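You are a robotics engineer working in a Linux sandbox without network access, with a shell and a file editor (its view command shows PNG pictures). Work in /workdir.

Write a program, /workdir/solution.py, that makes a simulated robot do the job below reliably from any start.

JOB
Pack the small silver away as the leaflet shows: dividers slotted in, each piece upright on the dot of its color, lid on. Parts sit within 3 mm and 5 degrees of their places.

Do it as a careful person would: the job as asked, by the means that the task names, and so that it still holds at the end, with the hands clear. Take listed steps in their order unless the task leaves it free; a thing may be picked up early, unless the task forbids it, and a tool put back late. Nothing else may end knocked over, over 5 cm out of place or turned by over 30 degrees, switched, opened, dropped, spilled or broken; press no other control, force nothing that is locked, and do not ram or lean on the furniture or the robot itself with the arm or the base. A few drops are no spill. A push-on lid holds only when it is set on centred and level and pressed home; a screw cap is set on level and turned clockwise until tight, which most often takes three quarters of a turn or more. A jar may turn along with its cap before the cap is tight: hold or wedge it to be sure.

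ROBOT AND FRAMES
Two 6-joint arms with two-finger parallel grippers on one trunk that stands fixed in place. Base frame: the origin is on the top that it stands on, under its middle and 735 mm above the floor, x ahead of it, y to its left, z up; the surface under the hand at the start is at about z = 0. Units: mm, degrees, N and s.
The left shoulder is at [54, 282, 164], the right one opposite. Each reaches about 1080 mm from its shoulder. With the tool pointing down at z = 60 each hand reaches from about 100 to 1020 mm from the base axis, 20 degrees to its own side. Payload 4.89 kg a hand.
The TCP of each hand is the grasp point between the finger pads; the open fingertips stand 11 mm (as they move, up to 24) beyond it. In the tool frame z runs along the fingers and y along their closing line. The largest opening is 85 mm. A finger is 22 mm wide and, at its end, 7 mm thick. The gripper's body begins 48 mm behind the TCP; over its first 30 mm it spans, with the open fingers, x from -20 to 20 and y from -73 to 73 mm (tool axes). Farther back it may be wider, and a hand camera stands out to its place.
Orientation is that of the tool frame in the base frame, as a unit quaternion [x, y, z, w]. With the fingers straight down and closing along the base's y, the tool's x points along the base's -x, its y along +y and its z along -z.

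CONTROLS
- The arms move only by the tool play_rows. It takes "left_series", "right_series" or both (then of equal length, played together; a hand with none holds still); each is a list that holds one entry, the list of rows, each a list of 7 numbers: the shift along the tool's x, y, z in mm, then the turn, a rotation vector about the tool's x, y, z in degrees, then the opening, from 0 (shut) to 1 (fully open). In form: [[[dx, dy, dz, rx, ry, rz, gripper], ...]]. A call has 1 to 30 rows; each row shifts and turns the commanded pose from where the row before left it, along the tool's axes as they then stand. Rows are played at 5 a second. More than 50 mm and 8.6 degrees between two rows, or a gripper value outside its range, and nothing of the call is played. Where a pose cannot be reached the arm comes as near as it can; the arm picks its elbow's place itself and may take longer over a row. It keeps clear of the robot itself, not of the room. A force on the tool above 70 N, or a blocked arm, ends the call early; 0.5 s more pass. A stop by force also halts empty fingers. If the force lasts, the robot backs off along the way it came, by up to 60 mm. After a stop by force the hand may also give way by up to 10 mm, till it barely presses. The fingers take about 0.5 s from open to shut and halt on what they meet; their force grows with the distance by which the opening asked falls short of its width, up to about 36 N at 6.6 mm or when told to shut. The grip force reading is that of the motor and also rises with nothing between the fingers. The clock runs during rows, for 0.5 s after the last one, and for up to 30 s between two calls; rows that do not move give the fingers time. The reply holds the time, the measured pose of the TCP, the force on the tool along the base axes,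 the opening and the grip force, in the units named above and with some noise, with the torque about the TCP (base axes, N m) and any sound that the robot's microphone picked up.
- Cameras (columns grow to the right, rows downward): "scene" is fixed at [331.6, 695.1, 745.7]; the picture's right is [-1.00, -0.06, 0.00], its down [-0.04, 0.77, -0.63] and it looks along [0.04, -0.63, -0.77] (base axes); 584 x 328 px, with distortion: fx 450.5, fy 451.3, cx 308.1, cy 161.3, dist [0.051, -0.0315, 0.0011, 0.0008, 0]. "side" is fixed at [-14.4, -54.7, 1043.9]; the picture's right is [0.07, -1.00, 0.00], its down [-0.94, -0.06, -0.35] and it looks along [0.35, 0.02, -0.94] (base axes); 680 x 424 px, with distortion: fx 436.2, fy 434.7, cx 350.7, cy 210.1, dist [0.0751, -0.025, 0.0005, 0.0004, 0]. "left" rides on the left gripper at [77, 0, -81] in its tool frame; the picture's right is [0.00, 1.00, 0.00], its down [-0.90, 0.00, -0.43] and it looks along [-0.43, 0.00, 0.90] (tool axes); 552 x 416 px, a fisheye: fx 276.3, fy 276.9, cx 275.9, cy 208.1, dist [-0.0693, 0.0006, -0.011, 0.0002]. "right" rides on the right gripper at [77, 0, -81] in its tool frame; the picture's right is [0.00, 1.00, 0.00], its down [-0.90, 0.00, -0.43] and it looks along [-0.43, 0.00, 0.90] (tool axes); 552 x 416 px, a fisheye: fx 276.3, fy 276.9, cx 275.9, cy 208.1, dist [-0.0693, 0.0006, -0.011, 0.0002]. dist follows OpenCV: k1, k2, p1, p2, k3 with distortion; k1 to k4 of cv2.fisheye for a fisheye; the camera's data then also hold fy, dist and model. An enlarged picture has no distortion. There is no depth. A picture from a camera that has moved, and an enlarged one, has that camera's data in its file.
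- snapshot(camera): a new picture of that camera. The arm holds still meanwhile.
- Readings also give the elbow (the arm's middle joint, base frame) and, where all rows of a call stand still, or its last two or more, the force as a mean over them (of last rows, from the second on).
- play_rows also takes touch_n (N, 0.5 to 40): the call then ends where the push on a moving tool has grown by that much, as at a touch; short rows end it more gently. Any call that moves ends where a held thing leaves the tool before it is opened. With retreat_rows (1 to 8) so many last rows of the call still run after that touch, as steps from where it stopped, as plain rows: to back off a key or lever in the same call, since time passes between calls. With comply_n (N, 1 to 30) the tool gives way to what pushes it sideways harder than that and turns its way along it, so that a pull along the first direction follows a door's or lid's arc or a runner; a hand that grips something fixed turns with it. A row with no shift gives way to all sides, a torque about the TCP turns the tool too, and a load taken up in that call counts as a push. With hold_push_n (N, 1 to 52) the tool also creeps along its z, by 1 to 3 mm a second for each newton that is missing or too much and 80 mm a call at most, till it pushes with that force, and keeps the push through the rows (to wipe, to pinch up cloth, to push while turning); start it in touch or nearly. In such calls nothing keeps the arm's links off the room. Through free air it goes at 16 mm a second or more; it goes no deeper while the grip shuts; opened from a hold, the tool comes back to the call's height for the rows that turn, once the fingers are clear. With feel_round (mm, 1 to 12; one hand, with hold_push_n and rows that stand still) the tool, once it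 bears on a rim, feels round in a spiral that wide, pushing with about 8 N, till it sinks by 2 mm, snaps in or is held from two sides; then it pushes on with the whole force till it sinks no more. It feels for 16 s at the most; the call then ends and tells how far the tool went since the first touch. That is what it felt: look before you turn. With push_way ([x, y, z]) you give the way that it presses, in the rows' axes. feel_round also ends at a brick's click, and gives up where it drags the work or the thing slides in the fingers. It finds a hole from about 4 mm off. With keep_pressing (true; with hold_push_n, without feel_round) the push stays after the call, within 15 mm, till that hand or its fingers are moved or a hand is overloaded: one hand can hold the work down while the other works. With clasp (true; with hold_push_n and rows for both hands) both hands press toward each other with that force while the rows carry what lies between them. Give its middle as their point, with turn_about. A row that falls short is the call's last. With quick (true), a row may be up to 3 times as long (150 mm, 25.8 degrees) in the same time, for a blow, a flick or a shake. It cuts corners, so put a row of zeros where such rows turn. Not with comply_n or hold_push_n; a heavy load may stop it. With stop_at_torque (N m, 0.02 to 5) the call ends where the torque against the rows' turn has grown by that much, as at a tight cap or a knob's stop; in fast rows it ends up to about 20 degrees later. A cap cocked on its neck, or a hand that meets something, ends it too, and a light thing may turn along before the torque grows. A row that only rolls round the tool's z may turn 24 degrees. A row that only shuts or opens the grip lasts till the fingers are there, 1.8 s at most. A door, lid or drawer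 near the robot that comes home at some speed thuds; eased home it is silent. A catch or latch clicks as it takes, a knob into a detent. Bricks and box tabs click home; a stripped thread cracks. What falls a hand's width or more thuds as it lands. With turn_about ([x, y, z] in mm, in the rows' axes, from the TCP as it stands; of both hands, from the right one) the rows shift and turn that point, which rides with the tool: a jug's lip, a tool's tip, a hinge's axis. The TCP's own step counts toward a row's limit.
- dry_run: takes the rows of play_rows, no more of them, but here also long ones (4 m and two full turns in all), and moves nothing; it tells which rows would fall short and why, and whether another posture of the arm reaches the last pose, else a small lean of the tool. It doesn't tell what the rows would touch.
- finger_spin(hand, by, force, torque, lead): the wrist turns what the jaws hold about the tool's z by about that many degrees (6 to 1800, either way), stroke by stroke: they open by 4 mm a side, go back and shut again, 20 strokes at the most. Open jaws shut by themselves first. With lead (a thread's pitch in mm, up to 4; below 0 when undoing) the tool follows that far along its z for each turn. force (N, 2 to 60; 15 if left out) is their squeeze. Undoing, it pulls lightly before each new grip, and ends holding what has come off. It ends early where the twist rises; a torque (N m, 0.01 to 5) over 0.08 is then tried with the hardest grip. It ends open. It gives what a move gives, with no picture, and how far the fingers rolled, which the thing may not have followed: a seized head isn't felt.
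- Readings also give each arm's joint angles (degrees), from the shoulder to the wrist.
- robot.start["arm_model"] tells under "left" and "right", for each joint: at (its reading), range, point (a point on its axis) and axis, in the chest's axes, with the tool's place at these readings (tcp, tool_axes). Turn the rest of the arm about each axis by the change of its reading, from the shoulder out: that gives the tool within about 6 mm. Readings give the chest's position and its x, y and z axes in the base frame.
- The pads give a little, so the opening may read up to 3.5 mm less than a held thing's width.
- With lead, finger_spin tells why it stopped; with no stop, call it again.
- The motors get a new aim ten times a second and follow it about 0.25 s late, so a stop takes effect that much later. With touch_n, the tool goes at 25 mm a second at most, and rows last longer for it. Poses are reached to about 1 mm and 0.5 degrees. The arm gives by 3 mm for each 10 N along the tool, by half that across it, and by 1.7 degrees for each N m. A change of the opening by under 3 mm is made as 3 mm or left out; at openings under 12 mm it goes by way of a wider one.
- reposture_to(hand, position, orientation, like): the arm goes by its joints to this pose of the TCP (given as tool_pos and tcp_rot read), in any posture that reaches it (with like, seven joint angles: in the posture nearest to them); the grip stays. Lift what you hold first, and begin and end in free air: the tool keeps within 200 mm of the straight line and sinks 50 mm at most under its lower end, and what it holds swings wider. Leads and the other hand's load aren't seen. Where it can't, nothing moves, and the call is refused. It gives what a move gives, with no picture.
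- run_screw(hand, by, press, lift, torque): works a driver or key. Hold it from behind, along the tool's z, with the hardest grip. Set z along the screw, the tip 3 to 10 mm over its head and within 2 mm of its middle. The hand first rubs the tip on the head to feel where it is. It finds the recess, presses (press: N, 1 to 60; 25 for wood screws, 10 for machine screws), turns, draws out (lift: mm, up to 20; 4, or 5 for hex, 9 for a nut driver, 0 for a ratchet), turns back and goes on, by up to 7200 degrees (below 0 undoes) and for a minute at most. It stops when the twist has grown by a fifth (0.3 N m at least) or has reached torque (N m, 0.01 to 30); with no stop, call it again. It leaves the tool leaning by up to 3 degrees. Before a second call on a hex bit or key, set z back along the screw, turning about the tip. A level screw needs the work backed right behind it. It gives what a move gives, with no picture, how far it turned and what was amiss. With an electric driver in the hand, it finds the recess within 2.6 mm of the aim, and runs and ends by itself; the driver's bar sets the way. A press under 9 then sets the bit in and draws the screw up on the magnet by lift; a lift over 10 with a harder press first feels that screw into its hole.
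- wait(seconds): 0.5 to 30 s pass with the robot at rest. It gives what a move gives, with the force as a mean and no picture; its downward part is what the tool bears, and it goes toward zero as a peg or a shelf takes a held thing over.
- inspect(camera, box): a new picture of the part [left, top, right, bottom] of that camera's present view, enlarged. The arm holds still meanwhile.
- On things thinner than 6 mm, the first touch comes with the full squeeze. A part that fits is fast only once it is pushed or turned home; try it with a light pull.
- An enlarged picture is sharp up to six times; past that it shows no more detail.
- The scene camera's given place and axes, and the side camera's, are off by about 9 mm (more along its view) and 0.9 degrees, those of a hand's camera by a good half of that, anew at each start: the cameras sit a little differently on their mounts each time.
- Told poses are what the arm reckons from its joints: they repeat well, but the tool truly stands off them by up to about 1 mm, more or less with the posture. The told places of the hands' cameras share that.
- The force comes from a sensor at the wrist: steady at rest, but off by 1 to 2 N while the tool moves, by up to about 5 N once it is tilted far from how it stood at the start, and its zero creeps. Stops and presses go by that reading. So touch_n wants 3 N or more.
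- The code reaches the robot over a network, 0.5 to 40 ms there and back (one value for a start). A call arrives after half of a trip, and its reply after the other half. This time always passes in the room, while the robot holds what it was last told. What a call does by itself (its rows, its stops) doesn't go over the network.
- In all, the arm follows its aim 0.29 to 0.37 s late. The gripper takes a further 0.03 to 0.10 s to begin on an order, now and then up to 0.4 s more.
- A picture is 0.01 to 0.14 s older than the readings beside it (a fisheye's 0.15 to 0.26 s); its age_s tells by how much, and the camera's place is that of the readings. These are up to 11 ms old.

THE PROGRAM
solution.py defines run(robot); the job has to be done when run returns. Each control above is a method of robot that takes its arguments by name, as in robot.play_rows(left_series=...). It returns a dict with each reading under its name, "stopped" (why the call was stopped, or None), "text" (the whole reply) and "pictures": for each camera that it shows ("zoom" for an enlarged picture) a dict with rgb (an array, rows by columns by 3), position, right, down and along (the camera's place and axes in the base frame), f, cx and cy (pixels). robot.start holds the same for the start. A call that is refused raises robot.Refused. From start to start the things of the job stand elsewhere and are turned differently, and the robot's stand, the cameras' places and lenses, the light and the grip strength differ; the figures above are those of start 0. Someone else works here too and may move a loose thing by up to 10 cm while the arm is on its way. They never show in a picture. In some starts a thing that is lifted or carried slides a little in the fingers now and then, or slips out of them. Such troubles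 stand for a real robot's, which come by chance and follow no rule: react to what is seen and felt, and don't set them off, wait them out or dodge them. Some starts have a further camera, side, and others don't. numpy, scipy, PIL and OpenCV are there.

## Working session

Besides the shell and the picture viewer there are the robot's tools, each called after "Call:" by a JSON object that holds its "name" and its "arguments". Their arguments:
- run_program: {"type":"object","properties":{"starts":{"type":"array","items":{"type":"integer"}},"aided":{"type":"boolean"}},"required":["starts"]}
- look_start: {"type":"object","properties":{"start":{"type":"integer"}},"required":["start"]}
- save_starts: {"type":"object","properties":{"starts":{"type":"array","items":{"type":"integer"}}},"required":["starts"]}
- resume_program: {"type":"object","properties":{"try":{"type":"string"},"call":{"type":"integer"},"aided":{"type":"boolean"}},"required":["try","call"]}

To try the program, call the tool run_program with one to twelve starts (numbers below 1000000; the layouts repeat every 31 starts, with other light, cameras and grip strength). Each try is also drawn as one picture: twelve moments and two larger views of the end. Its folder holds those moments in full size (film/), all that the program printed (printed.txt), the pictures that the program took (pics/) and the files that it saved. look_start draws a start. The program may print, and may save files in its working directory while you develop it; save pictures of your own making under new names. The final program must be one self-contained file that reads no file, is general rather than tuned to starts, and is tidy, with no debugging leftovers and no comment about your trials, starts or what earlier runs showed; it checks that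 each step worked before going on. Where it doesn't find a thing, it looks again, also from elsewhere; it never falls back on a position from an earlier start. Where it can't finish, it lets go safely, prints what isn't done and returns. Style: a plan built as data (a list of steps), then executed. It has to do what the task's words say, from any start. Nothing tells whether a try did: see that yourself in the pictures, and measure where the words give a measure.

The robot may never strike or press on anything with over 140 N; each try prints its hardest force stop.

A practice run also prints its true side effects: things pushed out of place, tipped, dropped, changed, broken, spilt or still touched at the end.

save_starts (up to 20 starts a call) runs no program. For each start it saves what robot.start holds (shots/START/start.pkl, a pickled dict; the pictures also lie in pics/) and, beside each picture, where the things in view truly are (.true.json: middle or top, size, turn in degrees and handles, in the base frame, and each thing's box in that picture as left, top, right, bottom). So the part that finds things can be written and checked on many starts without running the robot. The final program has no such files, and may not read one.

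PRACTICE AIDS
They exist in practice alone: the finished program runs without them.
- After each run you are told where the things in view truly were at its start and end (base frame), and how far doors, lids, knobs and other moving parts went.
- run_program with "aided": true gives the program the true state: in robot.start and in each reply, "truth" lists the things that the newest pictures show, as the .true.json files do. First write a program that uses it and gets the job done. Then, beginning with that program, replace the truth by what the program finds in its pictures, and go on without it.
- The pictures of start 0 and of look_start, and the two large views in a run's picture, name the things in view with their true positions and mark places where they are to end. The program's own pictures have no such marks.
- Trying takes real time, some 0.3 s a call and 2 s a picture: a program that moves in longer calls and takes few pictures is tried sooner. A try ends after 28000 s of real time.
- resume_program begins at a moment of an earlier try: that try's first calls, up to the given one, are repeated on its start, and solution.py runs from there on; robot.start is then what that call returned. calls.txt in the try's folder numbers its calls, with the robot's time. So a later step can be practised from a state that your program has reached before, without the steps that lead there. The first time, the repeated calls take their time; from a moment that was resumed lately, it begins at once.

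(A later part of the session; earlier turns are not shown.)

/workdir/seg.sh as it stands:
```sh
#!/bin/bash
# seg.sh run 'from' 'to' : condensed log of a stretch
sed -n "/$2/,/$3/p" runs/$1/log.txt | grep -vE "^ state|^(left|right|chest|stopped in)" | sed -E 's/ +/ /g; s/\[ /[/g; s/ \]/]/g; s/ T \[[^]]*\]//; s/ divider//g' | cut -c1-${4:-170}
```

Call:
{"name": "resume_program", "arguments": {"try": "043_start143", "call": 502, "aided": true}}

```text
start 143: the program ran to its end; ended at 1101 s after 172 calls; force stops 0; side effects: none; picture: runs/045_start143/film.png
truly, at the start (base frame, mm): long divider middle [315.0, 257.0, 23.0], turned 0.0 degrees; short divider middle [240.0, 317.0, 23.0], turned 0.0 degrees; short divider middle [240.0, 377.0, 23.0], turned 0.0 degrees; short divider middle [390.0, 317.0, 23.0], turned 0.0 degrees; short divider middle [390.0, 377.0, 23.0], turned 0.0 degrees; salt cellar middle [214.0, -291.0, 32.0], turned 121.0 degrees; cordial cup middle [118.0, -54.0, 28.0], turned -164.0 degrees; cordial cup middle [461.0, -272.0, 36.0], turned -171.0 degrees; cordial cup middle [351.0, -158.0, 36.0], turned -90.0 degrees; pepper pot middle [51.0, -92.0, 28.0], turned 155.0 degrees; pepper pot middle [386.0, -374.0, 32.0], turned 177.0 degrees; cordial cup middle [191.0, -191.0, 36.0], turned -42.0 degrees; cordial cup middle [273.0, -308.0, 36.0], turned -90.0 degrees; cordial cup middle [284.0, -197.0, 36.0], turned -156.0 degrees; salt cellar middle [429.0, -158.0, 32.0], turned -90.0 degrees; storage box lid middle [403.0, 47.0, 52.0], turned -90.0 degrees
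truly, at the end (base frame, mm): long divider middle [235.0, 47.0, 35.0], turned -90.0 degrees; short divider middle [235.0, -40.0, 35.0], turned 0.0 degrees; short divider middle [235.0, 77.0, 35.0], turned 180.0 degrees; short divider middle [235.0, 19.0, 35.0], turned 0.0 degrees; short divider middle [390.0, 377.0, 23.0], turned 0.0 degrees; salt cellar middle [214.0, -291.0, 32.0], turned 121.0 degrees; cordial cup middle [418.0, -320.0, 36.0], turned -149.0 degrees; cordial cup middle [461.0, -272.0, 36.0], turned -171.0 degrees; cordial cup middle [351.0, -158.0, 36.0], turned -90.0 degrees; pepper pot middle [51.0, -92.0, 28.0], turned 155.0 degrees; pepper pot middle [386.0, -374.0, 32.0], turned 177.0 degrees; cordial cup middle [191.0, -191.0, 36.0], turned -42.0 degrees; cordial cup middle [273.0, -308.0, 36.0], turned -90.0 degrees; cordial cup middle [284.0, -197.0, 36.0], turned -156.0 degrees; salt cellar middle [429.0, -158.0, 32.0], turned -90.0 degrees; storage box lid middle [403.0, 47.0, 52.0], turned -90.0 degrees
The box is packed and its lid is on.
```

```bash
cd /workdir; ./seg.sh 044_start139 "== pack" "== take" 170 | grep -v "find_box\|fit_box\|slab lid" | head -40; ./seg.sh 045_start143 "== pack" "== take" 170 | grep -E "^!!|plan_|dry"
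```

```text
== pack short 1 of 4 c315 1s
 stock1 c324 3 Counter({'short': 1})
 search c324 7s reach 140 0.56 [267. 211. 22.] y-180 p2 r0 | 0.24 [333. 37. 59.] y-99 p24 r5 | 0.23 [240. 191. 34.] y180 p-1 r40
 candidates c324 9.8s short [266.69 210.61 21.56]2? [388. 316. 23.]0? [266. 210. 23.]0? [390. 376. 23.]0? [244. 374. 23.]0? [512. 244. 1.5]90? [512. 244. 9.5]90? [340. 44
 fit1 c330 slab short sh=1.00 at=[267.6 210.1 23.] mv=1.8/1.6 t=0.0 y=-179.4 err=[0.6 -0.9 0.] tt=0
 fit2 c336 slab short sh=0.99 at=[267.7 210.2 23.] mv=0.1/0.0 t=0.0 y=-179.4 err=[0.7 -0.8 0.] tt=0
 next_move c336 0.0s short [267.68 210.18 23.] tilt 0 -> None
 plan_drag c336 1.1s tilt 0 at [267.68 210.18 23.] right [267.61 216.18 36.31] -> [31.11 31.11 0.] yaw -89 cost 6.5
 call 348 {'touch_n': 4} pos [267.6, 215.9, 61.5] F [1.1, -0.1, -1.2] touch []
 call 349 {'hold_push_n': 4} pos [299.6, 246.4, 34.2] F [-0.8, -1.8, 4.2] []
 stand_up c350 14.2s done
 fit3 c357 slab short sh=0.71 at=[269.8 229.3 9.5] mv=19.3/0.1 t=90.0 y=-179.5 err=[-0.2 -0.7 -0.5] tt=90
 search c357 2s reach 40 0.65 [271. 230. 11.] y-180 p0 r90 | 0.36 [261. 217. 42.] y-180 p0 r75
 plan_passing c357 0.4s tilt 90 pinches 3 left pinch -45 w 30.0 cost 5.4/11.2 take 15 at [335.29 328.47 175.]
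 fit4 c365 confirm short sh=0.95 at=[270.6 229.2 9.5] mv=0.8/0.1 t=90.0 y=-179.5 err=[0.6 -0.8 -0.5] tt=90
 fit5 c375 confirm short sh=0.89 at=[270.7 229.5 9.5] mv=0.4/0.0 t=90.0 y=-179.5 err=[0.7 -0.5 -0.5] tt=90
 call 376 {'touch_n': 4} pos [315.7, 230.1, 29.9] F [-0.1, 0.1, 0.6] touch []
 pick c381 18.1s opening 30.0 F [0. -0.2 -0.7]
 call 414 {'touch_n': 5} pos [255.6, 316.8, 58.4] F [0.2, -0.4, -1.1] touch []
 lower c414 7.3s short 11.0 goal [240.38 316.44 23.] -0.10
 call 415 {'hold_push_n': 14} pos [255.6, 316.9, 48.3] F [-0.7, -1.8, 13.3] []
 press_home c415 1.6s short 0.9
 put_back c417 12.9s done
 stand_up c417 53.8s done
 fit6 c424 slab short sh=0.93 at=[243.3 316.4 23.] mv=2.9/0.2 t=0.0 y=0.1 err=[0.3 -0.6 0.] tt=0
 next_move c424 0.0s short [243.33 316.39 23.] tilt 0 -> right cost 5.1/2.1 slant 0 legs 2 goals 1 [235.18 -40.5 34.92]
 fit7 c428 confirm short sh=0.99 at=[243.4 316.7 23.] mv=0.3/0.0 t=0.0 y=0.1 err=[0.4 -0.3 0.] tt=0
 fit8 c438 confirm short sh=0.95 at=[243.4 317. 23.] mv=0.3/0.0 t=0.0 y=0.1 err=[0.4 -0. 0.] tt=0
 pick c440 8.6s opening 2.9 F [0.5 0.3 -1.4]
 fit9 c444 has_slid False err=[0.5 0. 0.9] ttilt=0
 fit10 c455 has_slid False err=[-0.1 0.4 0.2] ttilt=0
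 call 462 {'touch_n': 4} pos [217.2, -40.5, 55.5] F [-0.1, 0.2, -0.9] touch []
 slot_in c462 11.7s short 0.4 goal [235.18 -40.5 34.92] -0.05
 call 468 {'touch_n': 5} pos [203.7, -37.5, 73.6] F [0.9, -0.4, 0.8] touch []
 call 469 {'hold_push_n': 14} pos [203.7, -36.3, 71.9] F [-1.3, 0.7, 15.4] []
 call 474 {'touch_n': 5} pos [267.6, -36.8, 73.6] F [0.9, -0.5, 0.0] touch []
 call 475 {'hold_push_n': 14} pos [268.0, -36.3, 72.2] F [-0.3, 0.4, 13.7] []
 feel_ends c476 10.7s [-2.33 -2.03]
!! The box is packed and its lid is on.
 plan_passing c525 1.9s tilt 95 pinches 52 left pinch 45 w 30.1 cost 1.6/6.5 take -15 at [335.45 329.26 175.]
!! The box is packed and its lid is on.
```

```bash
cd /workdir && cat src/*.py > solution.py && python3 unused.py; awk 'length>120' solution.py; wc -l solution.py; python3 -m pyflakes solution.py 2>&1 | head; cp solution.py tmp/final_046.py; rm -rf tmp/src_046; cp -r src tmp/src_046; grep -n "open(\|pickle\|truth\|import os" solution.py
```

```text
unused defs ['run']
unused attrs set()
2673 lines; >120: 0 >130: 0 max 120
['# Its frame lies in the middle of its floor, with y along its length.', "# A thing's frame lies at its middle, with z up when it stands as it should.", "home: np.ndarray = None  # its place in the box's frame, once it is packed", 'snags: int = 0  # how often it could not be taken']
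2672 solution.py
python3.13: No module named pyflakes
```

Call:
{"name": "run_program", "arguments": {"starts": [206,207,208,209,210,211,212,213,214,215]}}

```text
start 206: the program ran to its end; ended at 1436 s after 983 calls; force stops 0; side effects: none; picture: runs/046_start206/film.png
truly, at the start (base frame, mm): long divider middle [315.0, 157.0, 23.0], turned 0.0 degrees; short divider middle [240.0, 217.0, 23.0], turned 0.0 degrees; short divider middle [240.0, 277.0, 23.0], turned 0.0 degrees; short divider middle [390.0, 217.0, 23.0], turned 0.0 degrees; short divider middle [390.0, 277.0, 23.0], turned 0.0 degrees; salt cellar middle [216.0, -328.0, 32.0], turned -122.0 degrees; cordial cup middle [78.0, -118.0, 28.0], turned -90.0 degrees; cordial cup middle [426.0, -407.0, 36.0], turned -126.0 degrees; cordial cup middle [351.0, -258.0, 36.0], turned -90.0 degrees; pepper pot middle [20.0, -203.0, 28.0], turned 134.0 degrees; pepper pot middle [493.0, -333.0, 32.0], turned 76.0 degrees; cordial cup middle [287.0, -266.0, 36.0], turned 16.0 degrees; cordial cup middle [217.0, -396.0, 36.0], turned -60.0 degrees; cordial cup middle [351.0, -333.0, 36.0], turned -90.0 degrees; salt cellar middle [426.0, -270.0, 32.0], turned -159.0 degrees; storage box lid middle [403.0, -53.0, 52.0], turned -90.0 degrees
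truly, at the end (base frame, mm): long divider middle [235.0, -52.0, 35.0], turned -90.0 degrees; short divider middle [236.0, -140.0, 35.0], turned 0.0 degrees; short divider middle [236.0, -24.0, 35.0], turned 0.0 degrees; short divider middle [235.0, -81.0, 35.0], turned 0.0 degrees; short divider middle [235.0, 34.0, 35.0], turned 0.0 degrees; salt cellar middle [204.0, -169.0, 44.0], turned 44.0 degrees; cordial cup middle [206.0, -111.0, 48.0], turned -108.0 degrees; cordial cup middle [266.0, 5.0, 48.0], turned -91.0 degrees; cordial cup middle [205.0, -52.0, 48.0], turned -60.0 degrees; pepper pot middle [266.0, -169.0, 48.0], turned 22.0 degrees; pepper pot middle [204.0, 64.0, 48.0], turned 31.0 degrees; cordial cup middle [265.0, -111.0, 48.0], turned 79.0 degrees; cordial cup middle [205.0, 5.0, 48.0], turned 18.0 degrees; cordial cup middle [266.0, -53.0, 48.0], turned -80.0 degrees; salt cellar middle [265.0, 62.0, 44.0], turned -68.0 degrees; storage box lid middle [235.0, -53.0, 63.0], turned -90.0 degrees
The box is packed and its lid is on.

start 207: the program ran to its end; ended at 1459 s after 973 calls; force stops 0; side effects: none; picture: runs/046_start207/film.png
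truly, at the start (base frame, mm): long divider middle [315.0, 257.0, 23.0], turned 0.0 degrees; short divider middle [240.0, 317.0, 23.0], turned 0.0 degrees; short divider middle [240.0, 377.0, 23.0], turned 0.0 degrees; short divider middle [390.0, 317.0, 23.0], turned 0.0 degrees; short divider middle [390.0, 377.0, 23.0], turned 0.0 degrees; salt cellar middle [295.0, -190.0, 32.0], turned -84.0 degrees; cordial cup middle [27.0, -155.0, 28.0], turned 143.0 degrees; cordial cup middle [382.0, -304.0, 36.0], turned -165.0 degrees; cordial cup middle [351.0, -158.0, 36.0], turned -90.0 degrees; pepper pot middle [196.0, -248.0, 36.0], turned 74.0 degrees; pepper pot middle [458.0, -344.0, 36.0], turned -171.0 degrees; cordial cup middle [178.0, -186.0, 36.0], turned -167.0 degrees; cordial cup middle [226.0, -311.0, 36.0], turned 61.0 degrees; cordial cup middle [351.0, -233.0, 36.0], turned -90.0 degrees; salt cellar middle [429.0, -158.0, 32.0], turned -90.0 degrees; storage box lid middle [403.0, 47.0, 52.0], turned -90.0 degrees
truly, at the end (base frame, mm): long divider middle [235.0, 48.0, 35.0], turned -90.0 degrees; short divider middle [235.0, -40.0, 35.0], turned 0.0 degrees; short divider middle [236.0, 76.0, 35.0], turned 0.0 degrees; short divider middle [236.0, 18.0, 35.0], turned 0.0 degrees; short divider middle [236.0, 134.0, 35.0], turned 0.0 degrees; salt cellar middle [205.0, -69.0, 44.0], turned -9.0 degrees; cordial cup middle [205.0, 47.0, 48.0], turned 131.0 degrees; cordial cup middle [266.0, 106.0, 48.0], turned -153.0 degrees; cordial cup middle [265.0, -11.0, 48.0], turned -32.0 degrees; pepper pot middle [265.0, -69.0, 48.0], turned -4.0 degrees; pepper pot middle [206.0, 163.0, 48.0], turned 177.0 degrees; cordial cup middle [206.0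, -11.0, 48.0], turned -140.0 degrees; cordial cup middle [205.0, 106.0, 48.0], turned 112.0 degrees; cordial cup middle [266.0, 48.0, 48.0], turned -51.0 degrees; salt cellar middle [265.0, 164.0, 44.0], turned 52.0 degrees; storage box lid middle [235.0, 47.0, 63.0], turned -90.0 degrees
The box is packed and its lid is on.

start 208: the program ran to its end; ended at 1510 s after 1023 calls; force stops 0; side effects: none; picture: runs/046_start208/film.png
truly, at the start (base frame, mm): long divider middle [315.0, 257.0, 23.0], turned 0.0 degrees; short divider middle [240.0, 317.0, 23.0], turned 0.0 degrees; short divider middle [240.0, 377.0, 23.0], turned 0.0 degrees; short divider middle [390.0, 317.0, 23.0], turned 0.0 degrees; short divider middle [390.0, 377.0, 23.0], turned 0.0 degrees; salt cellar middle [12.0, -114.0, 24.0], turned -16.0 degrees; cordial cup middle [79.0, -166.0, 28.0], turned -80.0 degrees; cordial cup middle [420.0, -331.0, 36.0], turned 173.0 degrees; cordial cup middle [351.0, -158.0, 36.0], turned -90.0 degrees; pepper pot middle [254.0, -172.0, 36.0], turned -43.0 degrees; pepper pot middle [423.0, -267.0, 36.0], turned 92.0 degrees; cordial cup middle [291.0, -248.0, 36.0], turned 92.0 degrees; cordial cup middle [182.0, -330.0, 36.0], turned 93.0 degrees; cordial cup middle [351.0, -233.0, 36.0], turned -90.0 degrees; salt cellar middle [440.0, -169.0, 32.0], turned 32.0 degrees; storage box lid middle [403.0, 47.0, 52.0], turned -90.0 degrees
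truly, at the end (base frame, mm): long divider middle [235.0, 48.0, 35.0], turned -90.0 degrees; short divider middle [236.0, -39.0, 35.0], turned 0.0 degrees; short divider middle [235.0, 76.0, 35.0], turned 0.0 degrees; short divider middle [236.0, 19.0, 35.0], turned 0.0 degrees; short divider middle [235.0, 134.0, 35.0], turned 0.0 degrees; salt cellar middle [206.0, -68.0, 44.0], turned -116.0 degrees; cordial cup middle [205.0, -11.0, 48.0], turned -78.0 degrees; cordial cup middle [266.0, 106.0, 48.0], turned -158.0 degrees; cordial cup middle [265.0, -11.0, 48.0], turned -62.0 degrees; pepper pot middle [264.0, -68.0, 48.0], turned 7.0 degrees; pepper pot middle [205.0, 164.0, 48.0], turned 112.0 degrees; cordial cup middle [204.0, 47.0, 48.0], turned 94.0 degrees; cordial cup middle [205.0, 105.0, 48.0], turned 154.0 degrees; cordial cup middle [265.0, 48.0, 48.0], turned -52.0 degrees; salt cellar middle [265.0, 163.0, 44.0], turned 102.0 degrees; storage box lid middle [235.0, 47.0, 63.0], turned -90.0 degrees
The box is packed and its lid is on.

start 209: the program ran to its end; ended at 1487 s after 979 calls; force stops 0; side effects: none; picture: runs/046_start209/film.png
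truly, at the start (base frame, mm): long divider middle [315.0, 257.0, 23.0], turned 0.0 degrees; short divider middle [240.0, 317.0, 23.0], turned 0.0 degrees; short divider middle [240.0, 377.0, 23.0], turned 0.0 degrees; short divider middle [390.0, 317.0, 23.0], turned 0.0 degrees; short divider middle [390.0, 377.0, 23.0], turned 0.0 degrees; salt cellar middle [40.0, -264.0, 24.0], turned 29.0 degrees; cordial cup middle [200.0, -215.0, 36.0], turned -177.0 degrees; cordial cup middle [440.0, -264.0, 36.0], turned -90.0 degrees; cordial cup middle [351.0, -158.0, 36.0], turned -90.0 degrees; pepper pot middle [283.0, -221.0, 36.0], turned 156.0 degrees; pepper pot middle [279.0, -372.0, 32.0], turned 79.0 degrees; cordial cup middle [87.0, -128.0, 28.0], turned 80.0 degrees; cordial cup middle [180.0, -318.0, 36.0], turned 140.0 degrees; cordial cup middle [351.0, -233.0, 36.0], turned -90.0 degrees; salt cellar middle [411.0, -161.0, 32.0], turned 87.0 degrees; storage box lid middle [403.0, 47.0, 52.0], turned -90.0 degrees
truly, at the end (base frame, mm): long divider middle [236.0, 48.0, 35.0], turned -90.0 degrees; short divider middle [235.0, -40.0, 35.0], turned 0.0 degrees; short divider middle [236.0, 76.0, 35.0], turned 0.0 degrees; short divider middle [236.0, 18.0, 35.0], turned 0.0 degrees; short divider middle [236.0, 135.0, 35.0], turned 0.0 degrees; salt cellar middle [265.0, 162.0, 44.0], turned -22.0 degrees; cordial cup middle [205.0, 46.0, 48.0], turned -168.0 degrees; cordial cup middle [266.0, 105.0, 48.0], turned -49.0 degrees; cordial cup middle [265.0, -11.0, 48.0], turned -65.0 degrees; pepper pot middle [264.0, -69.0, 48.0], turned -140.0 degrees; pepper pot middle [206.0, 163.0, 48.0], turned 123.0 degrees; cordial cup middle [205.0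, 104.0, 48.0], turned -161.0 degrees; cordial cup middle [265.0, 47.0, 48.0], turned -54.0 degrees; salt cellar middle [204.0, -69.0, 44.0], turned 51.0 degrees; storage box lid middle [234.0, 48.0, 63.0], turned -90.0 degrees; silver box leaflet middle [589.0, 17.0, 133.0], turned -90.0 degrees
The box is packed and its lid is on.

start 210: the program ran to its end; ended at 1494 s after 995 calls; force stops 0; side effects: none; picture: runs/046_start210/film.png
truly, at the start (base frame, mm): long divider middle [315.0, 157.0, 23.0], turned 0.0 degrees; short divider middle [240.0, 217.0, 23.0], turned 0.0 degrees; short divider middle [240.0, 277.0, 23.0], turned 0.0 degrees; short divider middle [390.0, 217.0, 23.0], turned 0.0 degrees; short divider middle [390.0, 277.0, 23.0], turned 0.0 degrees; salt cellar middle [110.0, -283.0, 24.0], turned -5.0 degrees; cordial cup middle [268.0, -264.0, 36.0], turned 97.0 degrees; cordial cup middle [316.0, -428.0, 36.0], turned 146.0 degrees; cordial cup middle [351.0, -258.0, 36.0], turned -90.0 degrees; pepper pot middle [466.0, -435.0, 36.0], turned 51.0 degrees; cordial cup middle [29.0, -98.0, 28.0], turned 160.0 degrees; cordial cup middle [200.0, -402.0, 36.0], turned -115.0 degrees; cordial cup middle [173.0, -250.0, 36.0], turned 112.0 degrees; salt cellar middle [443.0, -273.0, 32.0], turned -116.0 degrees; storage box lid middle [403.0, -53.0, 52.0], turned -90.0 degrees; silver box leaflet middle [596.0, -15.0, 133.0], turned -92.0 degrees
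truly, at the end (base frame, mm): long divider middle [236.0, -52.0, 35.0], turned -90.0 degrees; short divider middle [236.0, -139.0, 35.0], turned 0.0 degrees; short divider middle [236.0, -23.0, 35.0], turned 0.0 degrees; short divider middle [236.0, -81.0, 35.0], turned 0.0 degrees; short divider middle [236.0, 35.0, 35.0], turned 0.0 degrees; salt cellar middle [206.0, -168.0, 44.0], turned 104.0 degrees; cordial cup middle [265.0, -110.0, 48.0], turned 132.0 degrees; cordial cup middle [264.0, 5.0, 48.0], turned -144.0 degrees; cordial cup middle [265.0, -52.0, 48.0], turned -47.0 degrees; pepper pot middle [206.0, 63.0, 48.0], turned 100.0 degrees; cordial cup middle [205.0, -52.0, 48.0], turned 147.0 degrees; cordial cup middle [205.0, 6.0, 48.0], turned -31.0 degrees; cordial cup middle [205.0, -111.0, 48.0], turned 141.0 degrees; salt cellar middle [266.0, 65.0, 44.0], turned -66.0 degrees; storage box lid middle [236.0, -52.0, 63.0], turned -90.0 degrees; silver box leaflet middle [596.0, -15.0, 133.0], turned -92.0 degrees
The box is packed and its lid is on.

start 211: the program ran to its end; ended at 2265 s after 1420 calls; force stops 0; side effects: none; picture: runs/046_start211/film.png
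truly, at the start (base frame, mm): long divider middle [315.0, 257.0, 23.0], turned 0.0 degrees; short divider middle [240.0, 317.0, 23.0], turned 0.0 degrees; short divider middle [240.0, 377.0, 23.0], turned 0.0 degrees; short divider middle [390.0, 317.0, 23.0], turned 0.0 degrees; short divider middle [390.0, 377.0, 23.0], turned 0.0 degrees; salt cellar middle [85.0, -218.0, 24.0], turned -29.0 degrees; cordial cup middle [87.0, 67.0, 28.0], turned -53.0 degrees; cordial cup middle [512.0, -308.0, 18.0], turned 95.0 degrees; cordial cup middle [351.0, -158.0, 36.0], turned -90.0 degrees; pepper pot middle [188.0, -173.0, 36.0], turned -98.0 degrees; pepper pot middle [412.0, -274.0, 36.0], turned -163.0 degrees; cordial cup middle [89.0, -24.0, 28.0], turned -119.0 degrees; cordial cup middle [274.0, -345.0, 36.0], turned 103.0 degrees; cordial cup middle [351.0, -233.0, 36.0], turned -90.0 degrees; salt cellar middle [429.0, -158.0, 32.0], turned -90.0 degrees; storage box lid middle [403.0, 47.0, 52.0], turned -90.0 degrees
truly, at the end (base frame, mm): long divider middle [236.0, 47.0, 35.0], turned -90.0 degrees; short divider middle [235.0, -40.0, 35.0], turned -180.0 degrees; short divider middle [236.0, 18.0, 35.0], turned 180.0 degrees; short divider middle [236.0, 76.0, 35.0], turned 0.0 degrees; short divider middle [236.0, 134.0, 35.0], turned 0.0 degrees; salt cellar middle [204.0, -69.0, 44.0], turned -31.0 degrees; cordial cup middle [205.0, 46.0, 48.0], turned -42.0 degrees; cordial cup middle [264.0, 105.0, 48.0], turned -48.0 degrees; cordial cup middle [265.0, -11.0, 48.0], turned -110.0 degrees; pepper pot middle [266.0, -70.0, 48.0], turned -59.0 degrees; pepper pot middle [204.0, 163.0, 48.0], turned -168.0 degrees; cordial cup middle [205.0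, -11.0, 48.0], turned 38.0 degrees; cordial cup middle [205.0, 105.0, 48.0], turned 119.0 degrees; cordial cup middle [265.0, 47.0, 48.0], turned -81.0 degrees; salt cellar middle [264.0, 162.0, 44.0], turned -79.0 degrees; storage box lid middle [235.0, 47.0, 63.0], turned -90.0 degrees
pack short divider 1 of 4: the short divider has slid in the fingers
pack short divider 2 of 4: the right arm was stopped in row 9 (right hand): the held thing left the tool; the commanded pose is now the measured one
pack short divider 3 of 4: the right arm was stopped in row 5 (right hand): the held thing left the tool; the commanded pose is now the measured one
pack salt cellar 1 of 2: the right arm can't get down there
The box is packed and its lid is on.

start 212: the program ran to its end; ended at 1759 s after 1166 calls; force stops 0; side effects: none; picture: runs/046_start212/film.png
truly, at the start (base frame, mm): long divider middle [315.0, 157.0, 23.0], turned 0.0 degrees; short divider middle [240.0, 217.0, 23.0], turned 0.0 degrees; short divider middle [240.0, 277.0, 23.0], turned 0.0 degrees; short divider middle [390.0, 217.0, 23.0], turned 0.0 degrees; short divider middle [390.0, 277.0, 23.0], turned 0.0 degrees; salt cellar middle [226.0, -261.0, 32.0], turned -19.0 degrees; cordial cup middle [23.0, -158.0, 28.0], turned 175.0 degrees; cordial cup middle [446.0, -311.0, 36.0], turned -6.0 degrees; cordial cup middle [351.0, -258.0, 36.0], turned -90.0 degrees; pepper pot middle [81.0, -149.0, 28.0], turned -98.0 degrees; pepper pot middle [424.0, -376.0, 36.0], turned -64.0 degrees; cordial cup middle [252.0, -328.0, 36.0], turned -127.0 degrees; cordial cup middle [274.0, -442.0, 36.0], turned -102.0 degrees; cordial cup middle [174.0, -392.0, 36.0],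 turned -19.0 degrees; salt cellar middle [429.0, -258.0, 32.0], turned -90.0 degrees; storage box lid middle [403.0, -53.0, 52.0], turned -90.0 degrees
truly, at the end (base frame, mm): long divider middle [236.0, -52.0, 35.0], turned -90.0 degrees; short divider middle [236.0, 35.0, 35.0], turned 0.0 degrees; short divider middle [236.0, -81.0, 35.0], turned 0.0 degrees; short divider middle [235.0, -140.0, 35.0], turned 0.0 degrees; short divider middle [236.0, -23.0, 35.0], turned 0.0 degrees; salt cellar middle [205.0, -169.0, 44.0], turned -58.0 degrees; cordial cup middle [205.0, -110.0, 48.0], turned 152.0 degrees; cordial cup middle [265.0, -53.0, 48.0], turned 34.0 degrees; cordial cup middle [265.0, -111.0, 48.0], turned -60.0 degrees; pepper pot middle [265.0, -170.0, 48.0], turned -9.0 degrees; pepper pot middle [205.0, 63.0, 48.0], turned -9.0 degrees; cordial cup middle [205.0, -51.0, 48.0], turned -123.0 degrees; cordial cup middle [265.0, 5.0, 48.0], turned -11.0 degrees; cordial cup middle [206.0, 6.0, 48.0], turned 13.0 degrees; salt cellar middle [265.0, 63.0, 44.0], turned -84.0 degrees; storage box lid middle [235.0, -52.0, 63.0], turned -90.0 degrees
pack short divider 1 of 4: the right arm was stopped in row 14 (right hand): the held thing left the tool; the commanded pose is now the measured one
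The box is packed and its lid is on.

start 213: the program ran to its end; ended at 1532 s after 1063 calls; force stops 0; side effects: none; picture: runs/046_start213/film.png
truly, at the start (base frame, mm): long divider middle [315.0, 157.0, 23.0], turned 0.0 degrees; short divider middle [240.0, 217.0, 23.0], turned 0.0 degrees; short divider middle [240.0, 277.0, 23.0], turned 0.0 degrees; short divider middle [390.0, 217.0, 23.0], turned 0.0 degrees; short divider middle [390.0, 277.0, 23.0], turned 0.0 degrees; salt cellar middle [280.0, -311.0, 32.0], turned 85.0 degrees; cordial cup middle [74.0, -85.0, 28.0], turned 170.0 degrees; cordial cup middle [437.0, -406.0, 36.0], turned -140.0 degrees; cordial cup middle [350.0, -244.0, 36.0], turned -78.0 degrees; pepper pot middle [86.0, -256.0, 28.0], turned -21.0 degrees; pepper pot middle [490.0, -324.0, 32.0], turned 9.0 degrees; cordial cup middle [363.0, -334.0, 36.0], turned 91.0 degrees; cordial cup middle [256.0, -438.0, 36.0], turned -79.0 degrees; cordial cup middle [-16.0, -290.0, 28.0], turned -169.0 degrees; salt cellar middle [429.0, -258.0, 32.0], turned -90.0 degrees; storage box lid middle [403.0, -53.0, 52.0], turned -90.0 degrees
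truly, at the end (base frame, mm): long divider middle [235.0, -53.0, 35.0], turned -90.0 degrees; short divider middle [235.0, -140.0, 35.0], turned 0.0 degrees; short divider middle [236.0, -24.0, 35.0], turned 0.0 degrees; short divider middle [235.0, -82.0, 35.0], turned 0.0 degrees; short divider middle [236.0, 34.0, 35.0], turned 0.0 degrees; salt cellar middle [205.0, -169.0, 44.0], turned 153.0 degrees; cordial cup middle [204.0, -111.0, 48.0], turned 150.0 degrees; cordial cup middle [264.0, 5.0, 48.0], turned -91.0 degrees; cordial cup middle [264.0, -111.0, 48.0], turned -54.0 degrees; pepper pot middle [264.0, -170.0, 48.0], turned -83.0 degrees; pepper pot middle [205.0, 64.0, 48.0], turned -36.0 degrees; cordial cup middle [205.0, -53.0, 48.0], turned 151.0 degrees; cordial cup middle [205.0, 5.0, 48.0], turned -29.0 degrees; cordial cup middle [265.0, -53.0, 48.0], turned 92.0 degrees; salt cellar middle [266.0, 63.0, 44.0], turned -1.0 degrees; storage box lid middle [235.0, -54.0, 63.0], turned -90.0 degrees
pack salt cellar 1 of 2: the left arm was stopped in row 14 (left hand): the held thing left the tool; the commanded pose is now the measured one
The box is packed and its lid is on.

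start 214: the program ran to its end; ended at 2190 s after 1410 calls; force stops 0; side effects: none; picture: runs/046_start214/film.png
truly, at the start (base frame, mm): long divider middle [315.0, 157.0, 23.0], turned 0.0 degrees; short divider middle [240.0, 217.0, 23.0], turned 0.0 degrees; short divider middle [240.0, 277.0, 23.0], turned 0.0 degrees; short divider middle [390.0, 217.0, 23.0], turned 0.0 degrees; short divider middle [390.0, 277.0, 23.0], turned 0.0 degrees; salt cellar middle [58.0, -111.0, 24.0], turned -162.0 degrees; cordial cup middle [207.0, -262.0, 36.0], turned 60.0 degrees; cordial cup middle [306.0, -409.0, 36.0], turned 14.0 degrees; cordial cup middle [351.0, -258.0, 36.0], turned -90.0 degrees; pepper pot middle [35.0, -272.0, 28.0], turned -116.0 degrees; pepper pot middle [385.0, -406.0, 36.0], turned -91.0 degrees; cordial cup middle [336.0, -336.0, 36.0], turned -24.0 degrees; cordial cup middle [237.0, -419.0, 36.0], turned -54.0 degrees; cordial cup middle [293.0, -266.0, 36.0], turned -62.0 degrees; salt cellar middle [420.0, -264.0, 32.0], turned 115.0 degrees; storage box lid middle [403.0, -53.0, 52.0], turned -90.0 degrees
truly, at the end (base frame, mm): long divider middle [236.0, -53.0, 35.0], turned -90.0 degrees; short divider middle [236.0, -140.0, 35.0], turned 0.0 degrees; short divider middle [236.0, -24.0, 35.0], turned 0.0 degrees; short divider middle [236.0, -82.0, 35.0], turned 0.0 degrees; short divider middle [237.0, 34.0, 35.0], turned 0.0 degrees; salt cellar middle [265.0, 63.0, 44.0], turned -112.0 degrees; cordial cup middle [206.0, -110.0, 48.0], turned 92.0 degrees; cordial cup middle [265.0, 5.0, 48.0], turned 80.0 degrees; cordial cup middle [205.0, -54.0, 48.0], turned -98.0 degrees; pepper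 pot middle [265.0, -169.0, 48.0], turned -164.0 degrees; pepper pot middle [205.0, 63.0, 48.0], turned 28.0 degrees; cordial cup middle [265.0, -53.0, 48.0], turned 31.0 degrees; cordial cup middle [205.0, 5.0, 48.0], turned -6.0 degrees; cordial cup middle [265.0, -112.0, 48.0], turned -39.0 degrees; salt cellar middle [204.0, -169.0, 44.0], turned 125.0 degrees; storage box lid middle [236.0, -53.0, 63.0], turned -90.0 degrees
pack long divider 1 of 1: the long divider has slid in the fingers
pack long divider 1 of 1: the left arm was stopped in row 6 (left hand): the held thing left the tool; the commanded pose is now the measured one
pack long divider 1 of 1: the long divider has slid in the fingers
pack long divider 1 of 1: the long divider has slid in the fingers
pack cup 6 of 6: the cup is not between the fingers
pack cup 6 of 6: a cup is not where it was
pack salt cellar 1 of 2: the left arm was stopped in row 7 (left hand): the held thing left the tool; the commanded pose is now the measured one
check the pieces and put the lid on: the right arm was stopped in row 19 (right hand): the held thing left the tool; the commanded pose is now the measured one
The box is packed and its lid is on.

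start 215: the program ran to its end; ended at 1792 s after 1185 calls; force stops 0; side effects: none; picture: runs/046_start215/film.png
truly, at the start (base frame, mm): long divider middle [315.0, 207.0, 23.0], turned 0.0 degrees; short divider middle [240.0, 267.0, 23.0], turned 0.0 degrees; short divider middle [240.0, 327.0, 23.0], turned 0.0 degrees; short divider middle [390.0, 267.0, 23.0], turned 0.0 degrees; short divider middle [390.0, 327.0, 23.0], turned 0.0 degrees; salt cellar middle [11.0, -225.0, 24.0], turned -7.0 degrees; cordial cup middle [225.0, -340.0, 36.0], turned -164.0 degrees; cordial cup middle [405.0, -320.0, 36.0], turned 41.0 degrees; cordial cup middle [361.0, -218.0, 36.0], turned -68.0 degrees; pepper pot middle [36.0, -128.0, 28.0], turned -161.0 degrees; pepper pot middle [523.0, -412.0, 17.0], turned 64.0 degrees; cordial cup middle [283.0, -205.0, 36.0], turned -95.0 degrees; cordial cup middle [260.0, -456.0, 18.0], turned 1.0 degrees; cordial cup middle [301.0, -281.0, 36.0], turned 23.0 degrees; salt cellar middle [429.0, -208.0, 32.0], turned -90.0 degrees; storage box lid middle [403.0, -3.0, 52.0], turned -90.0 degrees
truly, at the end (base frame, mm): long divider middle [236.0, -2.0, 35.0], turned -90.0 degrees; short divider middle [236.0, -90.0, 35.0], turned 0.0 degrees; short divider middle [235.0, 26.0, 35.0], turned 0.0 degrees; short divider middle [236.0, -32.0, 35.0], turned 0.0 degrees; short divider middle [235.0, 84.0, 35.0], turned 0.0 degrees; salt cellar middle [204.0, -119.0, 44.0], turned 52.0 degrees; cordial cup middle [265.0, -3.0, 48.0], turned -150.0 degrees; cordial cup middle [204.0, 55.0, 48.0], turned 89.0 degrees; cordial cup middle [266.0, -61.0, 48.0], turned -43.0 degrees; pepper pot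 middle [265.0, -119.0, 48.0], turned -150.0 degrees; pepper pot middle [205.0, 112.0, 48.0], turned 123.0 degrees; cordial cup middle [205.0, -61.0, 48.0], turned -75.0 degrees; cordial cup middle [265.0, 55.0, 48.0], turned -106.0 degrees; cordial cup middle [205.0, -4.0, 48.0], turned 58.0 degrees; salt cellar middle [265.0, 113.0, 44.0], turned -54.0 degrees; storage box lid middle [235.0, -4.0, 63.0], turned -90.0 degrees
pack pepper pot 1 of 2: the right arm was stopped in row 13 (right hand): the held thing left the tool; the commanded pose is now the measured one
pack pepper pot 1 of 2: the right arm can't get down there
The box is packed and its lid is on.
```

```bash
cd /workdir; ls runs/046_start210 runs/046_start210/film | head -30; ls runs/046_start210/pics | grep png | tail -22 | tr '\n' ' '
```

```text
runs/046_start210:
calls.txt
film
film.png
pics
printed.txt
solution.py

runs/046_start210/film:
00_0s.png
01_45s.png
02_98s.png
03_143s.png
04_238s.png
05_366s.png
06_510s.png
07_778s.png
08_911s.png
09_1072s.png
10_1322s.png
11_1494s.png
885_left.png 886_zoom.png 896_zoom.png 903_zoom.png 920_zoom.png 923_zoom.png 926_zoom.png 929_zoom.png 932_left.png 933_zoom.png 943_zoom.png 949_zoom.png 966_zoom.png 969_zoom.png 976_zoom.png 979_zoom.png 982_zoom.png 985_zoom.png 988_zoom.png 991_zoom.png 994_zoom.png 997_zoom.png 
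```

View /workdir/runs/046_start210/film.png

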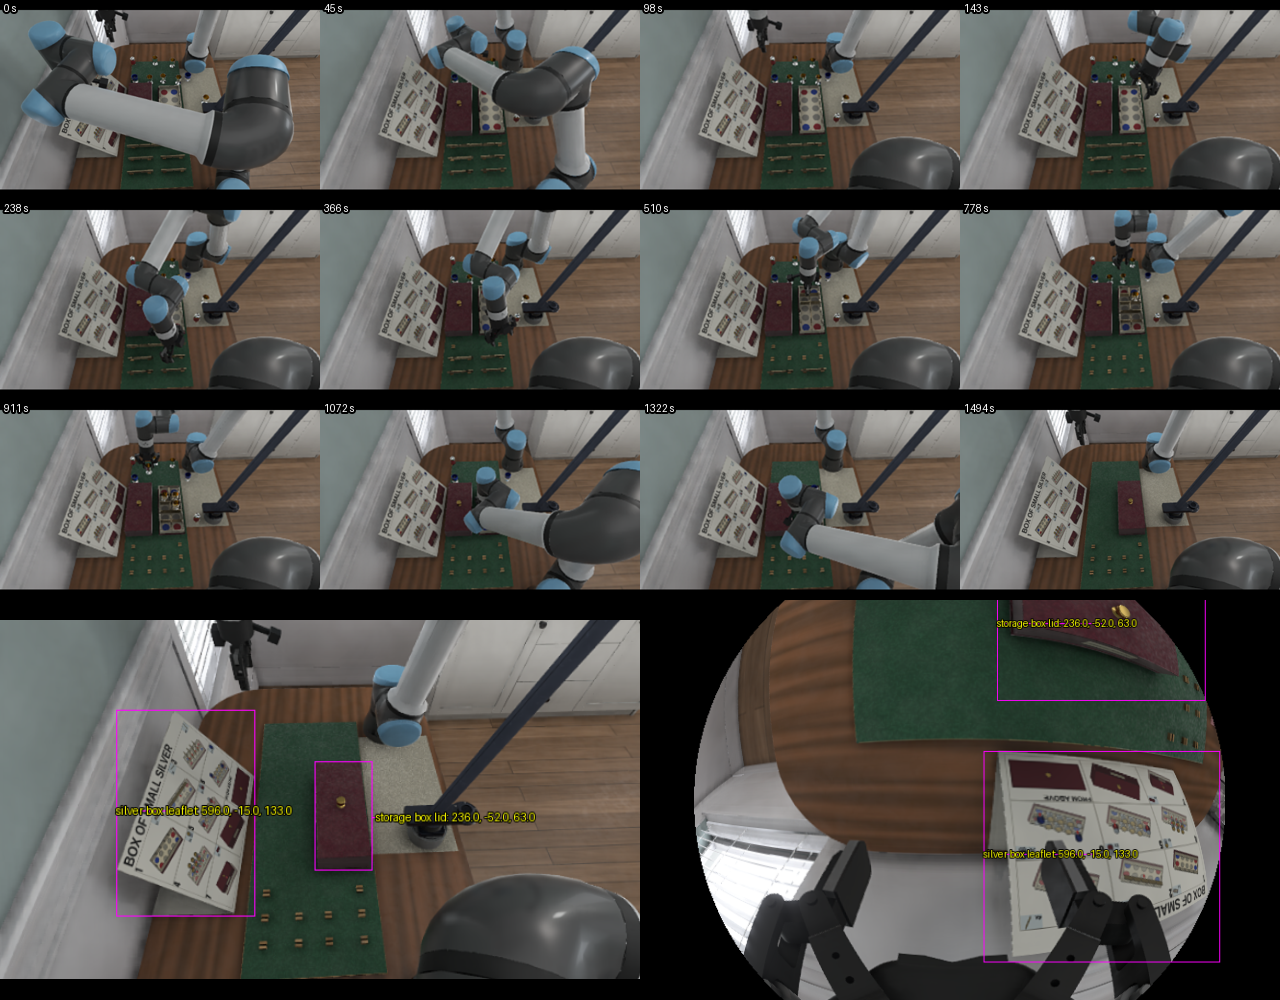

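```bash
cd /workdir && ls runs/046_start210/pics | grep png | sort -n | tail -26 | tr '\n' ' '; python3 - <<'EOF'
import cv2,numpy as np,glob
fs=[f'runs/046_start210/pics/{n}_zoom.png' for n in (966,976,985,988,991,994)]
ims=[cv2.resize(cv2.imread(f),(440,330)) for f in fs]
cv2.imwrite('tmp/a.png',np.vstack([np.hstack(ims[:3]),np.hstack(ims[3:])]))
EOF
```

```text
929_zoom.png 932_left.png 933_zoom.png 943_zoom.png 949_zoom.png 966_zoom.png 969_zoom.png 976_zoom.png 979_zoom.png 982_zoom.png 985_zoom.png 988_zoom.png 991_zoom.png 994_zoom.png 997_zoom.png 1001_zoom.png 1004_zoom.png 1007_zoom.png 1010_zoom.png 1013_zoom.png 1016_right.png 1017_zoom.png 1027_zoom.png 1033_zoom.png 1051_zoom.png 1054_zoom.png 
```

View /workdir/tmp/a.png

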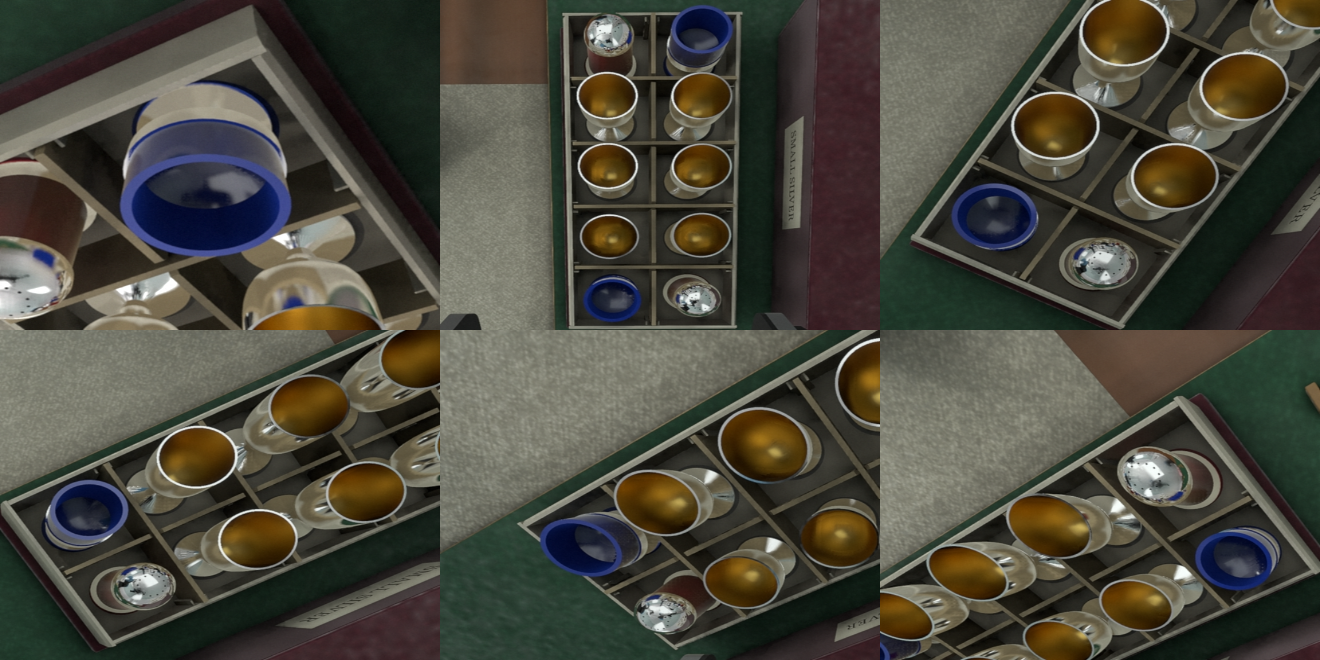

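```bash
cd /workdir && cat src/*.py | cmp - solution.py && cmp solution.py tmp/final_046.py && echo clean && wc -l solution.py src/*.py && grep -nE "open\(|pickle|truth|imwrite|np\.save|np\.load" solution.py | head
```

```text
clean
  2672 solution.py
    29 src/00_head.py
   102 src/10_geom.py
    61 src/20_arm.py
   149 src/25_shape.py
   217 src/30_cam.py
   190 src/40_rig.py
    96 src/50_box.py
   313 src/55_models.py
   275 src/57_find.py
   457 src/60_cell.py
   620 src/70_hands.py
   163 src/80_job.py
  5344 total
```

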